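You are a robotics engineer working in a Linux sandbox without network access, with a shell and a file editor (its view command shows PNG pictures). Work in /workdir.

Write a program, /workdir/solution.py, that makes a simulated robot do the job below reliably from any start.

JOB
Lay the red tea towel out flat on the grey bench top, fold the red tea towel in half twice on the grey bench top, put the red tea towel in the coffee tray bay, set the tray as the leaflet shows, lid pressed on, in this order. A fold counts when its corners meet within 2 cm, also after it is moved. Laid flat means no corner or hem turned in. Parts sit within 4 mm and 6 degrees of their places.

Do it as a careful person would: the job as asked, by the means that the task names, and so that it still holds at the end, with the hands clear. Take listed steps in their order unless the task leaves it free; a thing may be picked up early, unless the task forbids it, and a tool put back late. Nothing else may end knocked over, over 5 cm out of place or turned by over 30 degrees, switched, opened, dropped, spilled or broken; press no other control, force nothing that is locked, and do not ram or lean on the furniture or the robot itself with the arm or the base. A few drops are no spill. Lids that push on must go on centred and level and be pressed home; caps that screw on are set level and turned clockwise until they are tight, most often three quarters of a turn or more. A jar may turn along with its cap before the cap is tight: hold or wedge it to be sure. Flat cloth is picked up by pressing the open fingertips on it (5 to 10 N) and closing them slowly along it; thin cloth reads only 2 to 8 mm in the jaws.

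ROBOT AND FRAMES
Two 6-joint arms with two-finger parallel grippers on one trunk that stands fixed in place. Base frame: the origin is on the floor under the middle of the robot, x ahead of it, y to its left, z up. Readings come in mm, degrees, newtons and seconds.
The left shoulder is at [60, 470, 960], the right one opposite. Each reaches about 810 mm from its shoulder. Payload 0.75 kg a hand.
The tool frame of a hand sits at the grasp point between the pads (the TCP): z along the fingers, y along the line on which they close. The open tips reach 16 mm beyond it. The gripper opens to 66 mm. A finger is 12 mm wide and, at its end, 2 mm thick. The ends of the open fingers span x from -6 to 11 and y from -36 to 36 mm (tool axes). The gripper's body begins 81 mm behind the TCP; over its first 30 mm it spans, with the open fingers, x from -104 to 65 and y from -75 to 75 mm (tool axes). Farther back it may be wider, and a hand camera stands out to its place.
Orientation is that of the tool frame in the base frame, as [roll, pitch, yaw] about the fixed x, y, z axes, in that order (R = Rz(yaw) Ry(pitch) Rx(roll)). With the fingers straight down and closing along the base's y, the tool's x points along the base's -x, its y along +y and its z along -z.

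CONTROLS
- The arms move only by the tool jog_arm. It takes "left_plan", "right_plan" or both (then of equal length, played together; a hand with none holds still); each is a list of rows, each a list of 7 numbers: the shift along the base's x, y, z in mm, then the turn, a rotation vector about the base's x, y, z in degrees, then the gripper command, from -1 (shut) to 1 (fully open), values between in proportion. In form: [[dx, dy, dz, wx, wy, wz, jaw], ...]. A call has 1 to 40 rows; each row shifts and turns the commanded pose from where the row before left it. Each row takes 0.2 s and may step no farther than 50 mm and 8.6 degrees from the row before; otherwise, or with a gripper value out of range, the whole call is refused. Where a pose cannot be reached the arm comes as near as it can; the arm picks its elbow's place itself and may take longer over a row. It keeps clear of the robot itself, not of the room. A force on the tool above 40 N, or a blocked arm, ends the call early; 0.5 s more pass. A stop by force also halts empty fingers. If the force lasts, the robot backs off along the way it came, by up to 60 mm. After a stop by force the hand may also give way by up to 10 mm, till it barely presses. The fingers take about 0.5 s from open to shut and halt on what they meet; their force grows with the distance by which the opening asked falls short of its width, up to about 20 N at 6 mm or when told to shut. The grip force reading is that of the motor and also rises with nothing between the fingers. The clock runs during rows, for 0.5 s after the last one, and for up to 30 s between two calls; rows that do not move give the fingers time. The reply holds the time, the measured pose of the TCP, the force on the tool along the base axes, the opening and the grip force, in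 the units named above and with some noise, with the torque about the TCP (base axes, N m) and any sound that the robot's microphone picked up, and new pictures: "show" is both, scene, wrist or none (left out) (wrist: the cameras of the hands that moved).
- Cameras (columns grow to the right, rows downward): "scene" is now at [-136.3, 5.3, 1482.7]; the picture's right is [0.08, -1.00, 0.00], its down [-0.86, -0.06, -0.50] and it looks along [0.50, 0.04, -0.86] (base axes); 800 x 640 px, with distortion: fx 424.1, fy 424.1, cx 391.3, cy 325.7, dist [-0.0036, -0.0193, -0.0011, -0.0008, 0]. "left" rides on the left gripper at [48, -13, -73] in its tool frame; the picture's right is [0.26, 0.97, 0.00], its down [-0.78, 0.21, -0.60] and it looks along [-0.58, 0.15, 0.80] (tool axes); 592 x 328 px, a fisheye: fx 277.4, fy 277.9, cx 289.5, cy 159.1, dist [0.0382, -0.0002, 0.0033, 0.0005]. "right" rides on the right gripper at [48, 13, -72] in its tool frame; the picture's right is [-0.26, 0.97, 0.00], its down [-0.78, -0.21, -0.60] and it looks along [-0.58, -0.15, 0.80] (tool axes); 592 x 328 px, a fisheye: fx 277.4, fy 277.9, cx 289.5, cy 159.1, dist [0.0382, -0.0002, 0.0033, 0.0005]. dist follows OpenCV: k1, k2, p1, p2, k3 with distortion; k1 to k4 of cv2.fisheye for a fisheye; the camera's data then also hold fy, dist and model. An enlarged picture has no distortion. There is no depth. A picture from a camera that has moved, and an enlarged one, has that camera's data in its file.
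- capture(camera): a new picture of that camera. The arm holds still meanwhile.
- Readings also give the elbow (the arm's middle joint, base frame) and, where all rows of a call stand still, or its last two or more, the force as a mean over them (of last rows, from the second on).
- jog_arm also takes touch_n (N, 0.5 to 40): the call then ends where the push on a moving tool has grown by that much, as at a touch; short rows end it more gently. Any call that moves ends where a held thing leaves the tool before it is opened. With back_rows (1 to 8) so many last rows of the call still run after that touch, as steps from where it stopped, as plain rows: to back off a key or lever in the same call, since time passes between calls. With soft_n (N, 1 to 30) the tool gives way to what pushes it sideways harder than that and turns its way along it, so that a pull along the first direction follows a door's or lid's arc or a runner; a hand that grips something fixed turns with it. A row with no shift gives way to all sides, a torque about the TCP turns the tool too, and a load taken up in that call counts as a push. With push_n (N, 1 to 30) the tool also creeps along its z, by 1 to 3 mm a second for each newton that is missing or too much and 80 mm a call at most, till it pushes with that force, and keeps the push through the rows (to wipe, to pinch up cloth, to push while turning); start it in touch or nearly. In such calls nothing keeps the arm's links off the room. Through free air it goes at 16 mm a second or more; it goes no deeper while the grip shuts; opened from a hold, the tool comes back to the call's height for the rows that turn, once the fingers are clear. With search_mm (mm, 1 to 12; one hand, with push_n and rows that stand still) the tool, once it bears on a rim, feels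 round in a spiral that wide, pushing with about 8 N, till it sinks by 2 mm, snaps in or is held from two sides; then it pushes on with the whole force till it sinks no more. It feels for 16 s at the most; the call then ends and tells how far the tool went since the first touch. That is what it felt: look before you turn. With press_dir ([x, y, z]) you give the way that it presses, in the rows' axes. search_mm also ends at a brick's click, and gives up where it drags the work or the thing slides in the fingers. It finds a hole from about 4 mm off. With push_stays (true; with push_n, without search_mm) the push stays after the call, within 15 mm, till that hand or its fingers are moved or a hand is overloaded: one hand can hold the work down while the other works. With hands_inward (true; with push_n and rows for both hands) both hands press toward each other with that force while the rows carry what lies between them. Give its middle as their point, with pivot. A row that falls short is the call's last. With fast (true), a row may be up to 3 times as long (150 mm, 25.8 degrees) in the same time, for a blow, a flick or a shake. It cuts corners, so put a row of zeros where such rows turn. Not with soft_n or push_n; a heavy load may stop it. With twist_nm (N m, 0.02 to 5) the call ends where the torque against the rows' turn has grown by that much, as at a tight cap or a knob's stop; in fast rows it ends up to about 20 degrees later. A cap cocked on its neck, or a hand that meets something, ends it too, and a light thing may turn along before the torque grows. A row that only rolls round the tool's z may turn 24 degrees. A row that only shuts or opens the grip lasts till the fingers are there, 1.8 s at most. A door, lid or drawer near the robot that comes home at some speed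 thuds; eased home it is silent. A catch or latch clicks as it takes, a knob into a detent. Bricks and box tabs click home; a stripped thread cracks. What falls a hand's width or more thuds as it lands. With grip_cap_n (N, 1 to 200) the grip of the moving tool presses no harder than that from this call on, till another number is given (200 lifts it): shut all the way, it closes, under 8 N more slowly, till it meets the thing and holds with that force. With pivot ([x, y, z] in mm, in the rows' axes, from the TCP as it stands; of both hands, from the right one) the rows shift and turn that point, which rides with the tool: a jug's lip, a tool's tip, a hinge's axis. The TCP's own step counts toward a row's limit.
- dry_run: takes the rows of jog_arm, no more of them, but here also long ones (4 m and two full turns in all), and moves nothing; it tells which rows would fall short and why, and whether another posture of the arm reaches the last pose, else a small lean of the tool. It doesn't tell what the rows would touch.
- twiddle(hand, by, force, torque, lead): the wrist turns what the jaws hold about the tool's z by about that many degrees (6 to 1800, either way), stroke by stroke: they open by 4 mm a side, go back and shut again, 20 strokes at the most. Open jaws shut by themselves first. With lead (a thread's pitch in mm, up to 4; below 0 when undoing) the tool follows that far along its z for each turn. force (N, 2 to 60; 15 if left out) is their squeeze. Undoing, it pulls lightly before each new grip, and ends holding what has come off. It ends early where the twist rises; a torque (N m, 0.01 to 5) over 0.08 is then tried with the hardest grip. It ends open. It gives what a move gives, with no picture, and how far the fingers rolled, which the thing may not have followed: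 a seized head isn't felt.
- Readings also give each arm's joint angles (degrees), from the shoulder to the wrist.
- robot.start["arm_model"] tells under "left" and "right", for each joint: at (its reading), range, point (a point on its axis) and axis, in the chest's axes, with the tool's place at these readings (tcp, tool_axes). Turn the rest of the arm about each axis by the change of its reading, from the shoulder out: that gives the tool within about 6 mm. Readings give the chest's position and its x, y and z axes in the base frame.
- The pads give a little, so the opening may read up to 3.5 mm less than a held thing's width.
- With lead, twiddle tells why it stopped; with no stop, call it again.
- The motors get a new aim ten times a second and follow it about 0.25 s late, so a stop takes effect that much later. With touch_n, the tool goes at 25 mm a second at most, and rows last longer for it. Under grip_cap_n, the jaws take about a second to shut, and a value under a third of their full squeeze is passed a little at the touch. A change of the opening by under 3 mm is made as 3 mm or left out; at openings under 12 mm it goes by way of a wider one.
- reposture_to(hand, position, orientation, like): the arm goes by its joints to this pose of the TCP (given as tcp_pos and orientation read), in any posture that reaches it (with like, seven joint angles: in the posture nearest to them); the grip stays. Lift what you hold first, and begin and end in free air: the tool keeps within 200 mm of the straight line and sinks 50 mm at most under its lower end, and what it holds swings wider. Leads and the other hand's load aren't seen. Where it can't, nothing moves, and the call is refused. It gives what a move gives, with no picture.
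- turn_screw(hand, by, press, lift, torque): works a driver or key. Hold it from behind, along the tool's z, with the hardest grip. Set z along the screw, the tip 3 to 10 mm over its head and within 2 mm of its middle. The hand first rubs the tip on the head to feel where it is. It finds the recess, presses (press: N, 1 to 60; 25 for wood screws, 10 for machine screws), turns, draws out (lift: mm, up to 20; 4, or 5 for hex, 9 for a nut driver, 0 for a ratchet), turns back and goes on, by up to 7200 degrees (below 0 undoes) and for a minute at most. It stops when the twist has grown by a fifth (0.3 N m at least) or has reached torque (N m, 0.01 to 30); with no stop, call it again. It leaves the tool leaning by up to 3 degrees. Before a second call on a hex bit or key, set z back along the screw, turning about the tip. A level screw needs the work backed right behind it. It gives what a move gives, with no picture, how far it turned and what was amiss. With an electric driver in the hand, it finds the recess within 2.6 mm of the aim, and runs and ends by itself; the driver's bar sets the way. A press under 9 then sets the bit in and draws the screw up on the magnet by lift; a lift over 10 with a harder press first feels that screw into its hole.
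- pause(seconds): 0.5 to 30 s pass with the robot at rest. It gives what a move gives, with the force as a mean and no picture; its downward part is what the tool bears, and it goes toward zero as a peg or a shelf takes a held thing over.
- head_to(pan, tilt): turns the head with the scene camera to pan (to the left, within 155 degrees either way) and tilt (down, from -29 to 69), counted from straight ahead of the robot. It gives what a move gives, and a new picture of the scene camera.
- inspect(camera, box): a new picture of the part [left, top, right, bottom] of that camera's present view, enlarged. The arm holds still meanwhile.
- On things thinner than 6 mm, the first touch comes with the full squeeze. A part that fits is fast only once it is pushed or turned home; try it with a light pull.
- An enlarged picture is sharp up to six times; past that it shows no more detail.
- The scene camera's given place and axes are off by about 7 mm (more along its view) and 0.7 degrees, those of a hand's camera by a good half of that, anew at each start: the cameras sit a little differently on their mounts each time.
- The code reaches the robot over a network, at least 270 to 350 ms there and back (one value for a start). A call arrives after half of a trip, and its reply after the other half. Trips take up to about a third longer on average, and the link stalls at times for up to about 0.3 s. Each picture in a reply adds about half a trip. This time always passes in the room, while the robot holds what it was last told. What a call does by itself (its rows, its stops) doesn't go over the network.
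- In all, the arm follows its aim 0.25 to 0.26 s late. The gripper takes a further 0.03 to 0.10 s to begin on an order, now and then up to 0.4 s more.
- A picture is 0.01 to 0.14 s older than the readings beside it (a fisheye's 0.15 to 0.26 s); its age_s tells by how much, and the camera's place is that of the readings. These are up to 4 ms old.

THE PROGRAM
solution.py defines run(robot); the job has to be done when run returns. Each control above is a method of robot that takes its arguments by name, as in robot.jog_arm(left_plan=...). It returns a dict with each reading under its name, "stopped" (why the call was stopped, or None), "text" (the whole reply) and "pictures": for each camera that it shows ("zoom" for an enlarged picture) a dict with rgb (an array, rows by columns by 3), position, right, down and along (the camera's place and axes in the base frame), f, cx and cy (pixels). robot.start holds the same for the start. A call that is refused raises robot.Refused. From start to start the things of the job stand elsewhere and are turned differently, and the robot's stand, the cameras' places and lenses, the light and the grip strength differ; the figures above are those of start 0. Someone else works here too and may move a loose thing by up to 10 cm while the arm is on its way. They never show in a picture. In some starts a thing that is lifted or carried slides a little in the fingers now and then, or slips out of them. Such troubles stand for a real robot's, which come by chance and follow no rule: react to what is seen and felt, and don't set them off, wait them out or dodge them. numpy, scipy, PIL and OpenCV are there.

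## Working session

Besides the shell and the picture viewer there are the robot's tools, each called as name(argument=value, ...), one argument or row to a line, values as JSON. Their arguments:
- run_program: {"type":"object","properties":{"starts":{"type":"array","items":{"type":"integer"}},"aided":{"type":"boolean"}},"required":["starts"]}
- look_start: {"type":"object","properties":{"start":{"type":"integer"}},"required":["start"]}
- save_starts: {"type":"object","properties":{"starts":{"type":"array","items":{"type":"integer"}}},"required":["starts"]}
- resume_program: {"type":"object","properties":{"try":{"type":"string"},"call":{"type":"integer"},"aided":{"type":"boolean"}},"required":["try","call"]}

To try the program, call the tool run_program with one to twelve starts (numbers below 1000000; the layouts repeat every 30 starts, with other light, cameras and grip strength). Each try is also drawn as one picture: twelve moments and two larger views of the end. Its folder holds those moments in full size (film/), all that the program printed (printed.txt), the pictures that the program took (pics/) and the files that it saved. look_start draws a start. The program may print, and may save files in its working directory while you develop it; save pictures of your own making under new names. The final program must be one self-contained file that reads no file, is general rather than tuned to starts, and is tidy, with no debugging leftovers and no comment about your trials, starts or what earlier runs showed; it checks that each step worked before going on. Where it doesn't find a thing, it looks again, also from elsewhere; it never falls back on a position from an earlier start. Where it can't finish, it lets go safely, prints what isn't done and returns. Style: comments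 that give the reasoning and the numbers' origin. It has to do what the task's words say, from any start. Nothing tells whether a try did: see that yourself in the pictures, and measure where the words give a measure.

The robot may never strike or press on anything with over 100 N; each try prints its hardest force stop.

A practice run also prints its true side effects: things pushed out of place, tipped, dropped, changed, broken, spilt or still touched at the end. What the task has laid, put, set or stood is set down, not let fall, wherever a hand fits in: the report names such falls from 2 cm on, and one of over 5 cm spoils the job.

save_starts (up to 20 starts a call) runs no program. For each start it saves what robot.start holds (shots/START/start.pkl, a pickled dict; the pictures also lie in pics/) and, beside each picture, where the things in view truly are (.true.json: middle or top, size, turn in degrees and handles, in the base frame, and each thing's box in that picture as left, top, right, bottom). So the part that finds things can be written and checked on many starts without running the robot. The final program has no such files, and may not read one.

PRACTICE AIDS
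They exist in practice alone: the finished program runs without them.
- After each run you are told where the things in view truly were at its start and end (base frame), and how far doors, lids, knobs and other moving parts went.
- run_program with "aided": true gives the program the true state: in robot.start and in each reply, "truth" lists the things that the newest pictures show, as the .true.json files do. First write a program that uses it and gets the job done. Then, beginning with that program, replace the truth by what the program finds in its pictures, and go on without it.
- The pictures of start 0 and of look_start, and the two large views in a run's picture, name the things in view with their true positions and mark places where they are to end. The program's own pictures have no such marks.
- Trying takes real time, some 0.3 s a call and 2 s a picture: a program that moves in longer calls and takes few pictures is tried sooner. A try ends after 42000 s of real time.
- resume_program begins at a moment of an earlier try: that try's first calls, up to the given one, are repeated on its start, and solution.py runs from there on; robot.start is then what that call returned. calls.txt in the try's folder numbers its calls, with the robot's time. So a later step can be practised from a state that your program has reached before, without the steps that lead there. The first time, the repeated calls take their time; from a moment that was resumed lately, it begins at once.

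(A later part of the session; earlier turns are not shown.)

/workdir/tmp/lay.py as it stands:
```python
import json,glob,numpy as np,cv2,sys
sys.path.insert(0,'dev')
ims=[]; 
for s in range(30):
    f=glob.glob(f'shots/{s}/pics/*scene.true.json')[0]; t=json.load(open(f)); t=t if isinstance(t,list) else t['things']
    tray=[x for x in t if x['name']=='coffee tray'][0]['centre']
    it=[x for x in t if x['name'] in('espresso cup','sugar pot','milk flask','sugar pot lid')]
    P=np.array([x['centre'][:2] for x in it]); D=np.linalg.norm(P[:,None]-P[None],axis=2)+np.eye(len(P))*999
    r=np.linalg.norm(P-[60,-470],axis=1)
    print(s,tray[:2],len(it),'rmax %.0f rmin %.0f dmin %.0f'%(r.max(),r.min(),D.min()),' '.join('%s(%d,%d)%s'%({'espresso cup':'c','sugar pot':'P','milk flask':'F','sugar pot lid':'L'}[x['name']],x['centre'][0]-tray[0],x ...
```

```bash
cd /workdir && cat dev/towel.py dev/pinch.py dev/lay.py
```

```text
# ---------------------------------------------------------------------------
# The towel
# ---------------------------------------------------------------------------


HELD = 0.8


def red(view):
    """Red cloth: green and blue both far under red and close to each other, unlike wood."""
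    r, g, b = np.moveaxis(cv2.GaussianBlur(view.rgb, (0, 0), 0.8).astype(np.float32) + 4, -1, 0)
    mask = (r - g > 0.17 * r) & (np.abs(g - b) < 0.33 * (r - g)) & (r > 35)
    return cv2.morphologyEx(mask.astype(np.uint8), cv2.MORPH_OPEN, np.ones((3, 3), np.uint8))


def outlines(mask, least=150):
    """Outlines of the patches of a mask, the largest first."""
    found = cv2.findContours(mask, cv2.RETR_EXTERNAL, cv2.CHAIN_APPROX_NONE)[0]
    return [c[:, 0].astype(float) for c in sorted(found, key=cv2.contourArea, reverse=True)
            if cv2.contourArea(c) >= least]


def meet(origins, rays):
    """The point nearest to some rays, and by how much the farthest of them misses it."""
    across = [np.eye(3) - np.outer(d, d) for d in rays]
    point = np.linalg.solve(sum(across), sum(A @ o for A, o in zip(across, origins)))
    return point, max(np.linalg.norm(A @ (point - o)) for A, o in zip(across, origins))


def hanging_outline(view, plumb):
    """The outline of the hanging towel, on the upright plane through `plumb` that faces the camera."""
    facing = unit(flat(plumb - view.position))
    for outline in outlines(red(view)):
        d = view.ray(outline)
        points = view.position + d * ((plumb - view.position) @ facing / np.maximum(d @ facing, 0.05))[:, None]
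        if np.hypot(*(points - plumb)[:, :2].T).min() < 90:
            return points
    return None


def lowest(points):
    return points[points[:, 2] < points[:, 2].min() + 1].mean(0)



class Corner:
    """A vertex of the towel's outline with the directions of the two edges that leave it."""

    def __init__(self, ring, i):
        n = len(ring)
        self.index, self.tip = i, ring[i]
        self.legs, middles = [], []
        for way in (1, -1):
            leg = ring[(i + way * np.arange(5, 28)) % n]
            along = np.linalg.svd(leg - leg.mean(0))[2][0]
            self.legs.append(along * np.sign(along @ (leg[-1] - leg[0])))
            middles.append(leg.mean(0))
        self.angle = float(np.degrees(np.arccos(np.clip(self.legs[0] @ self.legs[1], -1, 1))))
        self.inward = unit(sum(self.legs))
        self.point = self.tip
        if 40 < self.angle < 140:
            self.point = meet(middles, self.legs)[0]
        self.blunt = dist(self.point, self.tip)


class Spread:
    """The towel as it lies on the bench: its outline, a point every 2 mm, and the corners of that."""

    def __init__(self, view):
        outline = view.on_level(outlines(red(view))[0], BENCH + 2)
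        outline = ndimage.gaussian_filter1d(outline, 1.5, axis=0, mode="wrap")
        run = np.concatenate([[0], np.cumsum(np.linalg.norm(np.diff(outline, axis=0), axis=1))])
        ring = np.column_stack([np.interp(np.arange(0, run[-1], 2), run, outline[:, k]) for k in range(3)])
        self.area = cv2.contourArea(ring[:, :2].astype(np.float32), oriented=True)
        self.ring = ring = ring if self.area > 0 else ring[::-1]
        self.area = abs(self.area)
        back, on = ring - np.roll(ring, 12, 0), np.roll(ring, -12, 0) - ring
        bend = np.degrees(np.arctan2(np.cross(back, on)[:, 2], (back * on).sum(1)))
        peaks = (bend == ndimage.maximum_filter1d(bend, 25, mode="wrap")) & (bend > 35)
        self.corners = [Corner(ring, i) for i in np.flatnonzero(peaks)]


def upright(arm, spot, closing, later=0):
    """Fingers closing along a level direction, leaning about it only as far as the reach demands."""
    side = heading(closing) + 90
    if abs(wrap(side + later / 2 - arm.bearing(spot))) < 90:
        side += 180
    outward = toward(side) * np.sign(toward(side) @ (spot - arm.shoulder))
    for lean in range(0, 46, 5):
        R = leaning(down(side), outward, lean)
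        if all(arm.reaches(at_height(spot, BENCH - 4) - TIP * R[:, 2], leaning(R, closing, tilt)) for tilt in (-9, 6)):
            return R
    return None


def travel(arm, p, R, height=880):
    """A way to a pose: straight up to a height that clears everything on the bench, across, and down."""
    start = at_height(arm.p, max(arm.p[2], height)), arm.R
    return [start, *arm.arc(at_height(p, max(p[2], height)), R, start=start), (p, R)]


def hold_pose(arm):
    p = vec(350, 30 * arm.side, 1480)
    return p, arm.radial(p, -15)


def catch_pose(arm, p):
    return about_z(-20 * arm.side) @ arm.radial(p, -25, 180)


def wait_pose(arm):
    p = at_height(arm.shoulder + 420 * toward(-38 * arm.side), 1150)
    return p, catch_pose(arm, p)


def catch(bot, arm, holder):
    """Take the lowest corner of the hanging towel."""
    plumb = holder.p
    bot.call("pause", seconds=1)
    points = hanging_outline(bot.zoom(at_height(plumb, 1130), 380), plumb)
    tip = at_height(plumb, lowest(points)[2]); L('scene tip',lowest(points))
    R = catch_pose(arm, tip)
    ahead = unit(flat(R[:, 2]))
    across = np.cross(UP, ahead)
    origins, rays = [], []
    for side in (-1, 1):
        arm.go(tip - 105 * ahead + 55 * side * across, R, width=FULL_WIDTH)
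        view = arm.look()
        origins.append(view.position)
        rays.append(unit(lowest(hanging_outline(view, tip)) - view.position))
    tip, miss = meet(origins, rays)
    C=corners(bot); L('tip',tip,'miss %.1f'%miss,'true',C[np.argmin(C[:,2])],'length %.0f'%(plumb[2]-tip[2]))
    arm.go(tip - 50 * ahead - 22 * UP, R)
    points = hanging_outline(arm.look(), tip)
    low = lowest(points)
    band = points[(np.abs(points[:, 2] - low[2] - 22) < 3) & (np.hypot(*(points - low)[:, :2].T) < 70)] @ across
    grasp = low + across * ((band.min() + band.max()) / 2 - low @ across) + 20 * UP - 4 * ahead
    L('low',low,'width %.0f'%np.ptp(band),'grasp',grasp)
    arm.move((grasp - 45 * UP - 30 * ahead, R), (grasp - 45 * UP, R), (grasp - 15 * UP, R), step=20)
    arm.go(grasp, R, step=8); arm.look()
    arm.grip(0); st(arm,'caught'); arm.look(); C=corners(bot); L('  corner in tool',(C[np.argmin(C[:,2])]-arm.p)@arm.R)
    if arm.width > HELD:
        return plumb[2] - tip[2]
    arm.grip(FULL_WIDTH)
    arm.go(tip - 105 * ahead - 30 * UP, R)
    return None



def park_pose(arm):
    p = vec(330, 560 * arm.side, 1060)
    return p, down(arm.bearing(p) + 180)


def park(bot, *arms):
    bot.move({arm: [(at_height(arm.p, max(arm.p[2], 900)), None)]
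              + arm.arc(*park_pose(arm), start=(at_height(arm.p, max(arm.p[2], 900)), arm.R)) for arm in arms}, step=45)


def tilted(arm, p, R, lean):
    return p, leaning(R, toward(arm.bearing(p)), lean)


def hem_spot(corner, leg, along=30, inside=12):
    """A pinch across a hem next to its corner: where, and the line of closing."""
    e = corner.legs[leg]
    n = np.cross(UP, e) * np.sign(np.cross(UP, e) @ corner.inward)
    return corner.point + along * e + inside * n, n


PRESS = dict(push_n=6, press_dir=[0, 0, -1])


def at_level(points, z):
    return np.concatenate([points[..., :2], np.broadcast_to(z, points.shape[:-1])[..., None]], -1)


class Hem:
    """Where to pinch a hem: `along` mm from its corner, the inner finger `depth` mm onto the cloth."""

    def __init__(self, corner, leg, other_leg, along=22, depth=24):
        self.corner, self.leg, self.other_leg = flat(corner), unit(flat(leg)), unit(flat(other_leg))
        self.inward = np.cross(UP, self.leg) * np.sign(np.cross(UP, self.leg) @ self.other_leg)
        self.along, self.depth = along, depth

    width = property(lambda self: self.depth + 13)
    spot = property(lambda self: self.corner + self.along * self.leg + (self.depth - self.width / 2) * self.inward)

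    def seen(self, view, reach, level=lambda p: BENCH + 2):
        """The corner as a picture shows it; `level` gives the bench's height in that camera's frame."""
        a, b = np.mgrid[-80:81, -80:81]
        wedge = self.corner + a[..., None] * self.leg + b[..., None] * self.other_leg
        uv = view.pixel(at_level(wedge, level(wedge))).astype(np.float32)
        cloth = red(view)
        light = view.rgb.max(2)
        bare = (light > 0.4 * np.percentile(light, 90)) & (cloth == 0)
        votes = cloth.astype(np.float32) - cv2.erode(bare.astype(np.uint8), np.ones((3, 3), np.uint8))
        votes = cv2.remap(votes, uv[..., 0], uv[..., 1], cv2.INTER_LINEAR)
        gain = votes[::-1, ::-1].cumsum(0).cumsum(1)[::-1, ::-1] - 0.1 * (a * a + b * b)
        best = np.unravel_index(np.argmax(np.where(np.maximum(abs(a), abs(b)) <= reach, gain, -np.inf)), a.shape)
        im=np.dstack([np.clip(-votes,0,1)*200,np.clip(-votes,0,1)*200,abs(votes)*200]).astype(np.uint8); im[best[0]]=im[:,best[1]]=(0,255,0); dbg(im)
        return wedge[best]


def tips(arm):
    return arm.tips


def level_fingers(arm, inward):
    """Roll the pressed hand from its inner finger over until the outer one touches too."""
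    arm.rows(still(arm, 6), **PRESS)
    arm.rows([[0, 0, 0, *(0.8 * np.cross(inward, UP)), arm.jaw]] * 23, twist_nm=0.15, **PRESS)


def close_on_cloth(arm, inward, sweep=1.0):
    """Close slowly under pressure. The hand follows so that the inner finger keeps its place."""
    widths = np.append(np.linspace(arm.width, 12, 7), [0, 0, 0])
    arm.rows(still(arm, 8) + [[*(sweep * less / 2 * inward), *(0.07 * np.cross(inward, UP)), jaw_for(width)]
                              for less, width in zip(-np.diff(widths), widths[1:])], **PRESS)


def holding(arm):
    return arm.width > HELD


def pinch(bot, hems, Rs=None):
    """Pinch hems, {arm: Hem}, and raise them a little. Returns each corner's offset from its fingertips."""
    Rs = dict(Rs) if Rs else {arm: upright(arm, hem.spot, hem.inward) for arm, hem in hems.items()}
    def over(arm, height, tilt=0):
        R = leaning(Rs[arm], hems[arm].inward, tilt)
        return at_height(hems[arm].spot, height) - R @ TIPS, R
    bot.move({arm: travel(arm, *over(arm, BENCH + 40, -9)) for arm in hems}, width=FULL_WIDTH, step=45)
    shifts = {}
    for arm, hem in hems.items():
        ok=arm.calibrate(); L('   calibrated',ok,arm.camera_error)
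        shifts[arm] = hem.seen(arm.look(), 30) - hem.corner; L('   coarse',shifts[arm])
        hem.corner = hem.corner + shifts[arm]
    for arm, hem in hems.items():
        t=bot.now['clock']
        arm.move(over(arm, BENCH + 25, -9), over(arm, BENCH + 10, -9), step=12, width=hem.width + 6)
        level_fingers(arm, hem.inward); L('   level %.1f'%(rotation_vector(arm.R@Rs[arm].T)@np.cross(hem.inward,UP)),tips(arm))
        Rs[arm], touch = arm.R, tips(arm)[2]
        slope = arm.R[2, 1] * flat(arm.R[:, 1])
        for attempt in range(3):
            arm.move((arm.p + 20 * UP, None), over(arm, touch + 14), step=12, width=hem.width)
            centre = tips(arm); c0=hem.corner
            hem.corner = hem.seen(arm.look(), 25, lambda p: touch + (p - centre) @ slope); L('   fine',hem.corner-c0)
            arm.settle(*over(arm, touch + 6), step=8); L('   off aim',arm.p-over(arm,touch+6)[0])
            close_on_cloth(arm, hem.inward); st(arm,'closed')
            arm.go(arm.p + 22 * UP, step=8); st(arm,'raised, %.1f s'%(bot.now['clock']-t))
            if holding(arm):
                break
        else:
            return None
    return shifts
def quad(s):
    c=sorted(s.corners,key=lambda c:c.point[0]); n=sorted(c[:2],key=lambda c:-c.point[1]); f=sorted(c[-2:],key=lambda c:-c.point[1])
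    return [k.point for k in (n[0],n[1],f[0],f[1])]
def fit(a,tip,R):
    for lean in range(0,60,3):
        Q=leaning(R,toward(a.bearing(tip)),lean); p=tip-Q@TIPS
        if a.reaches(p,Q): break
    return p,Q
def drag(b,a,spot,shift,push=3):
    R=leaning(down(a.bearing(spot)+180),toward(a.bearing(spot)),10); p=at_height(spot,BENCH+3)-TIP*R[:,2]
    a.move(*travel(a,p+25*UP,R),width=0,step=45); a.go(p+8*UP,R,step=10)
    a.rows([[0,0,0,0,0,0,-1]]*8,push_n=push,press_dir=[0,0,-1])
    n=int(np.linalg.norm(shift)/3)+1
    a.rows([[*(shift/n),0,0,0,-1]]*n,push_n=push,press_dir=[0,0,-1])
    a.go(a.p+40*UP); park(b,a)
def near(b,p):
    C=corners(b); return flat(C[np.argmin(np.hypot(*(C-p)[:,:2].T))])
def diag(c,u,v,outer=12,width=38,ang=45):
    h=Hem(c,u,v); mid=unit(h.leg+h.other_leg); h.inward=unit(np.sin(np.radians(ang))*h.leg+np.cos(np.radians(ang))*h.other_leg); h.width=width; h.offset=mid*outer+h.inward*(width/2); return h
class Pair:
    def __init__(s,b,span,h0=None):
        s.b=b; s.A=(b.left,b.right); s.span=span; s.h0=heading(tips(b.left)-tips(b.right)) if h0 is None else h0; s.R={a:a.R for a in s.A}
    def pose(s,a,tip,h,lean): return fit(a,tip,leaning(about_z(h-s.h0)@s.R[a],toward(h-90),lean))
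    def go(s,*pts,**k):
        s.b.move({a:[s.pose(a,c+a.side*s.span/2*toward(h),h,lean) for c,h,lean in pts] for a in s.A},**k)
    def each(s,T,h,*ds,**k):
        s.b.move({a:[s.pose(a,T[a]+d,h,lean) for d,lean in ds] for a in s.A},**k)
def slew(b,frm,to,push=3):
    """two-hand press-drag; frm/to = {arm: point}"""
    A=list(frm); R={a:leaning(down(a.bearing(frm[a])+180),toward(a.bearing(frm[a])),15) for a in A}
    def pose(a,p,z): return fit(a,at_height(p,z),about_z(a.bearing(p)-a.bearing(frm[a]))@R[a])
    b.move({a:travel(a,*pose(a,frm[a],775)) for a in A},width=0,step=45); b.move({a:[pose(a,frm[a],752)] for a in A},step=10)
    opt=dict(push_n=push,press_dir=[0,0,-1])
    b.call('jog_arm',**{a.name+'_plan':still(a,8) for a in A},**opt)
    for a in A: st(a,'pressed')
    c0,c1=[sum(x.values())/2 for x in (frm,to)]; h0,h1=[heading(x[A[0]]-x[A[1]]) for x in (frm,to)]; half=dist(*frm.values())/2+3
    for k in range(3):
        b.move({a:[pose(a,c0+(c1-c0)*t+(1 if a is A[0] else -1)*half*toward(h0+(h1-h0)*t),tips(a)[2]) for t in (k+np.array([1,2,3])/3)/3] for a in A},step=4,**opt); b.call('capture',camera='scene'); pt(b)
        for a in A: st(a,'  ')
    b.move({a:[(a.p+45*UP,None)] for a in A},step=12)

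def rel(b,a):
    b.call('capture',camera='scene'); C=corners(b); d=C[np.argsort(np.linalg.norm(C-a.tips,axis=1))[0]]-a.tips; return d
def slay(b,H,shifts,width,length,c,lean=40,th=90,h0=90,last=25):
    l,r=b.left,b.right; e=toward(th); n=toward(th-90); P=Pair(b,width-H[l].along-H[r].along-2,h0); m=flat(l.tips+r.tips)/2; hang=length-H[l].depth; u=toward(h0-90)
    P.go((m+20*u+800*UP,h0,0),(m+0.35*length*u+(740+0.75*hang)*UP,h0,0),(c-40*n+(hang+35)*UP,th,0),step=30); st(l); st(r); b.call('pause',seconds=0.5); b.zoom(vec(430,0,900),400); pt(b,'hang')
    if not (holding(l) and holding(r)): return
    P.go(*[(c+s*n+z*UP,th,k) for s,z,k in ((-65,hang+18,0),(45,hang-27,5),(length/2,length/2,15))],step=12); st(l); st(r); v=b.zoom(c+60*n,260); pt(b,'laid'); L('call',_n[0])
    T={}
    for a in (l,r):
        t=Hem(c+a.side*width/2*e,-a.side*e,n,H[a].along); t.corner=t.seen(v,55); T[a]=t; L('   scene',t.corner,'+shift',t.corner+shifts[a]); t.corner=t.corner+shifts[a]
    def goal():
        u=unit(T[l].corner-T[r].corner)
        return {a:at_height(T[a].corner-a.side*(H[a].along+1)*u+H[a].depth*np.cross(u,UP),740) for a in (l,r)}
    P.each(goal(),th,(0.6*length/2*n+0.72*length/2*UP,15),step=12)
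    for s,z,k in ((45,75,lean),(14,40,lean),(0,last,lean)):
        P.each(goal(),th,(s*n+z*UP,k),step=9)
        for a in (l,r): p=T[a].seen(a.look(),25); L('   hand',p,'tips',a.tips); T[a].corner=p
        pt(b)
    b.zoom(c+60*n,260); pt(b); L('call',_n[0])
    if not (holding(l) and holding(r)): return
    b.move({a:[(a.p,None)] for a in (l,r)},width=34); b.call('pause',seconds=0.5)
    b.move({a:[(a.p-50*a.R[:,2],None)] for a in (l,r)},step=12); park(b,l,r); return True
def flip(b,H,T,width,length,c,lean=35,th=90,h0=90,last=25,lift=None):
    """hybrid flip away from the robot; c = middle of the open edge; T = far corners now (arm frames)"""
    l,r=b.left,b.right; e=toward(th); n=toward(th+90); P=Pair(b,width-H[l].along-H[r].along-2,h0); m=flat(l.tips+r.tips)/2; rad=length/2-H[l].depth; f=c+length/2*n
    P.go((m+790*UP,h0,0),((m+flat(f))/2+10*n+(740+0.7*rad)*UP,(h0+th)/2,-lean*.3),(f+15*n+(lift or rad+12)*UP,th,-lean*.6),step=12); st(l); st(r); v=b.zoom(c+60*n,300); pt(b,'lifted'); L('call',_n[0])
    if not (holding(l) and holding(r)): return
    P.go((f-5*n+rad*UP,th,-lean*.8),(f-0.5*rad*n+0.82*rad*UP,th,-lean),step=12); v=b.zoom(c+60*n,300); pt(b)
    C=corners(b); C=C[np.argsort(C[:,2])[:2]]; C=C[np.argsort(-C@e)]
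    if width<200: C=np.array([C.mean(0)+width*e,C.mean(0)])
    T={a:Hem(C[i]+T[a],-a.side*e,n,H[a].along) for i,a in enumerate((l,r))}
    def goal():
        u=unit(T[l].corner-T[r].corner)
        return {a:at_height(T[a].corner-a.side*(H[a].along+1)*u-H[a].depth*np.cross(u,UP),740) for a in (l,r)}
    for s,z in ((0.28*rad,0.62*rad),(10,42),(0,last)):
        P.each(goal(),th,(s*n+z*UP,-lean),step=9)
        for a in (l,r): p=T[a].seen(a.look(),25); L('   hand',p,'tips',a.tips); T[a].corner=p
        pt(b)
    b.zoom(c+60*n,260); L('call',_n[0])
    if not (holding(l) and holding(r)): return
    b.move({a:[(a.p,None)] for a in (l,r)},width=34); b.call('pause',seconds=0.5); l.look(); r.look(); pt(b,'open')
    b.move({a:[(a.p-50*a.R[:,2],None)] for a in (l,r)},step=12); park(b,l,r); return True
def pinch2(bot,hems,Rs=None,push=6,thick=0.2,sweep=1.0,bias=0.0):
    Rs = dict(Rs) if Rs else {arm: upright(arm, hem.spot, hem.inward) for arm, hem in hems.items()}
    def over(arm, height, tilt=0):
        R = leaning(Rs[arm], hems[arm].inward, tilt)
        return at_height(hems[arm].spot, height) - R @ TIPS, R
    bot.move({arm: travel(arm, *over(arm, BENCH + 40, -9)) for arm in hems}, width=FULL_WIDTH, step=45)
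    shifts, touch, slope = {}, {}, {}
    for arm, hem in hems.items():
        ok=arm.calibrate(); L('   calibrated',ok,arm.camera_error)
        shifts[arm] = hem.seen(arm.look(), 30) - hem.corner; L('   coarse',shifts[arm])
        hem.corner = hem.corner + shifts[arm]
    for arm, hem in hems.items():
        arm.move(over(arm, BENCH + 25, -9), over(arm, BENCH + 12, -9), step=12, width=hem.width + 6)
        level_fingers(arm, hem.inward); L('   level %.1f'%(rotation_vector(arm.R@Rs[arm].T)@np.cross(hem.inward,UP)),tips(arm))
        Rs[arm], touch[arm] = arm.R, tips(arm)[2]
        slope[arm] = arm.R[2, 1] * flat(arm.R[:, 1])
        arm.move((arm.p + 20 * UP, None), over(arm, touch[arm] + 14), step=12, width=hem.width)
    for arm, hem in hems.items():
        centre = tips(arm); c0=hem.corner
        hem.corner = hem.seen(arm.look(), 25, lambda p: touch[arm] + (p - centre) @ slope[arm]); L('   fine',hem.corner-c0)
        arm.settle(*over(arm, touch[arm] + 6), step=8); L('   off aim',arm.p-over(arm,touch[arm]+6)[0])
    L('call',_n[0]); plans={}
    for arm, hem in hems.items():
        widths = np.append(np.linspace(arm.width, 12, 7), [0, 0, 0])
        rolls = np.diff(np.degrees(thick / np.maximum(widths, 14))); rolls[0] += bias
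        plans[arm.name+'_plan']=still(arm, 8) + [[*(sweep * less / 2 * hem.inward), *(roll * np.cross(hem.inward, UP)), jaw_for(width)] for less, roll, width in zip(-np.diff(widths), rolls, widths[1:])]
        arm.jaw=-1
    bot.call('jog_arm',**{k:np.array(v).tolist() for k,v in plans.items()},push_n=push,press_dir=[0,0,-1])
    for arm in hems: st(arm,'closed'); arm.look()
    bot.move({arm:[(arm.p+40*UP,None)] for arm in hems},step=8)
    for arm in hems: st(arm,'raised'); arm.look()
    return shifts if all(map(holding,hems)) else None
def votes_of(view):
    cloth=red(view); light=view.rgb.max(2); bare=(light>0.4*np.percentile(light,90))&(cloth==0)
    return cloth.astype(np.float32)-cv2.erode(bare.astype(np.uint8),np.ones((3,3),np.uint8))
def plan(view,votes,centre,u,na,nb):
    a,b=np.mgrid[-na:na+1,-nb:nb+1]; uv=view.pixel(at_height(centre,BENCH+2)+a[...,None]*u+b[...,None]*np.cross(UP,u)).astype(np.float32)
    return cv2.remap(votes,uv[...,0],uv[...,1],cv2.INTER_LINEAR)
def find_end(view,centre,h,width,reach=60,swing=24):
    """middle and outward heading of a free end"""
    votes=votes_of(view); w=int(width/2); a,b=np.mgrid[-55:56,-w-10:w+11]
    out=np.maximum(a,abs(b)-width/2); T=(np.where(abs(out)<10,-np.sign(out),0)).astype(np.float32); best=(-1e9,)
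    for t in np.arange(-swing,swing+.1,1):
        u=toward(h+t); _,s,_,(j,i)=cv2.minMaxLoc(cv2.matchTemplate(plan(view,votes,centre,u,55+reach,w+10+reach),T,cv2.TM_CCORR))
        if s>best[0]: best=(s,centre+(i-reach)*u+(j-reach)*np.cross(UP,u),h+t)
    L('   end %.2f'%(best[0]/abs(T).sum()),best[1],best[2]); return best[1:]
def crease(view,end,h,width,half):
    u=toward(h); M=plan(view,votes_of(view),end-half*u,u,60,int(width/2)); n=M.shape[1]
    return [half+60-int(np.argmin(M[:,k].sum(1).cumsum())) for k in (slice(n-45,n-15),slice(15,45))]
def flip2(b,H,sh,width,length,F,hf,hold,lean,loop,last=24,span=None):
    l,r=b.left,b.right; A=(l,r); u=toward(hf); P=Pair(b,span or dist(l.tips,r.tips)); h0=P.h0; m=flat(l.tips+r.tips)/2; half=length/2; rad=half-hold; th=hf+90; shift=(sh[l]+sh[r])/2; L('span',P.span,h0)
    P.go((m+790*UP,h0,0),((m+flat(F))/2+(740+0.7*rad)*UP,(h0+th)/2,-lean*.3),(F+(rad+67)*UP,th,-lean*.6),(F-25*u+(rad+12)*UP,th,-lean*.8),(F-28*u+(rad-22)*UP,th,-lean*.8),step=14); st(l); st(r); v=b.zoom(F+half/2*u,300); pt(b,'apex'); L('call',_n[0])
    if not (holding(l) and holding(r)): return
    end,h=find_end(v,F+half*u-shift,hf,width); u=toward(h); e=toward(h+90); th=h+90; L('   B',crease(v,end,h,width,half),'want',half-loop)
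    z=0.55*rad; mid=end+shift+(H[r].along-H[l].along)/2*e; g=vec(-5,-5)
    at=lambda g:{a:mid+a.side*P.span/2*e+(g[i]-hold)*u for i,a in enumerate(A)}
    P.each(at(g),th,(-0.85*rad*u+0.8*rad*UP,-lean),step=12)
    for k in range(4):
        P.each(at(g),th,(-z*u+z*UP,-lean),step=9); v=b.zoom(F+half/2*u,240); B=np.array(crease(v,end,h,width,half)); L('   g',g,'B',B,l.tips,r.tips); pt(b)
        over=B-(half-loop)
        if over.max()<2.5: break
        g=g+np.clip(1.4*over,0,18)
    P.each(at(g),th,(-52*u+55*UP,-lean),step=9)
    T={a:Hem(end+sh[a]+a.side*width/2*e,-a.side*e,-u,H[a].along) for a in (l,r)}
    for s,z in ((24,38),(9,last)):
        for a in (l,r): p=T[a].seen(a.look(),25); L('   hand',p-T[a].corner,'tips',a.tips); T[a].corner=p
        extra=(width-H[l].along-H[r].along-P.span)/2
        P.each({a:at_height(T[a].corner-a.side*(H[a].along+extra)*e-hold*u,740) for a in (l,r)},th,(-s*u+z*UP,-lean),step=9); v=b.zoom(F+half/2*u,220); L(z,'   B',crease(v,end,h,width,half)); pt(b)
    L('call',_n[0]); l.look(); r.look()
    if not (holding(l) and holding(r)): return
    b.move({a:[(a.p,None)] for a in (l,r)},width=16); b.call('pause',seconds=0.5); pt(b,'open')
    b.move({a:[fit(a,a.tips+d,a.R) for d in (25*u-6*UP,55*u-8*UP,60*u+30*UP)] for a in (l,r)},step=8); pt(b); park(b,l,r); v=b.zoom(F+half/2*u,200); L('   B',crease(v,end,h,width,half)); return True
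```

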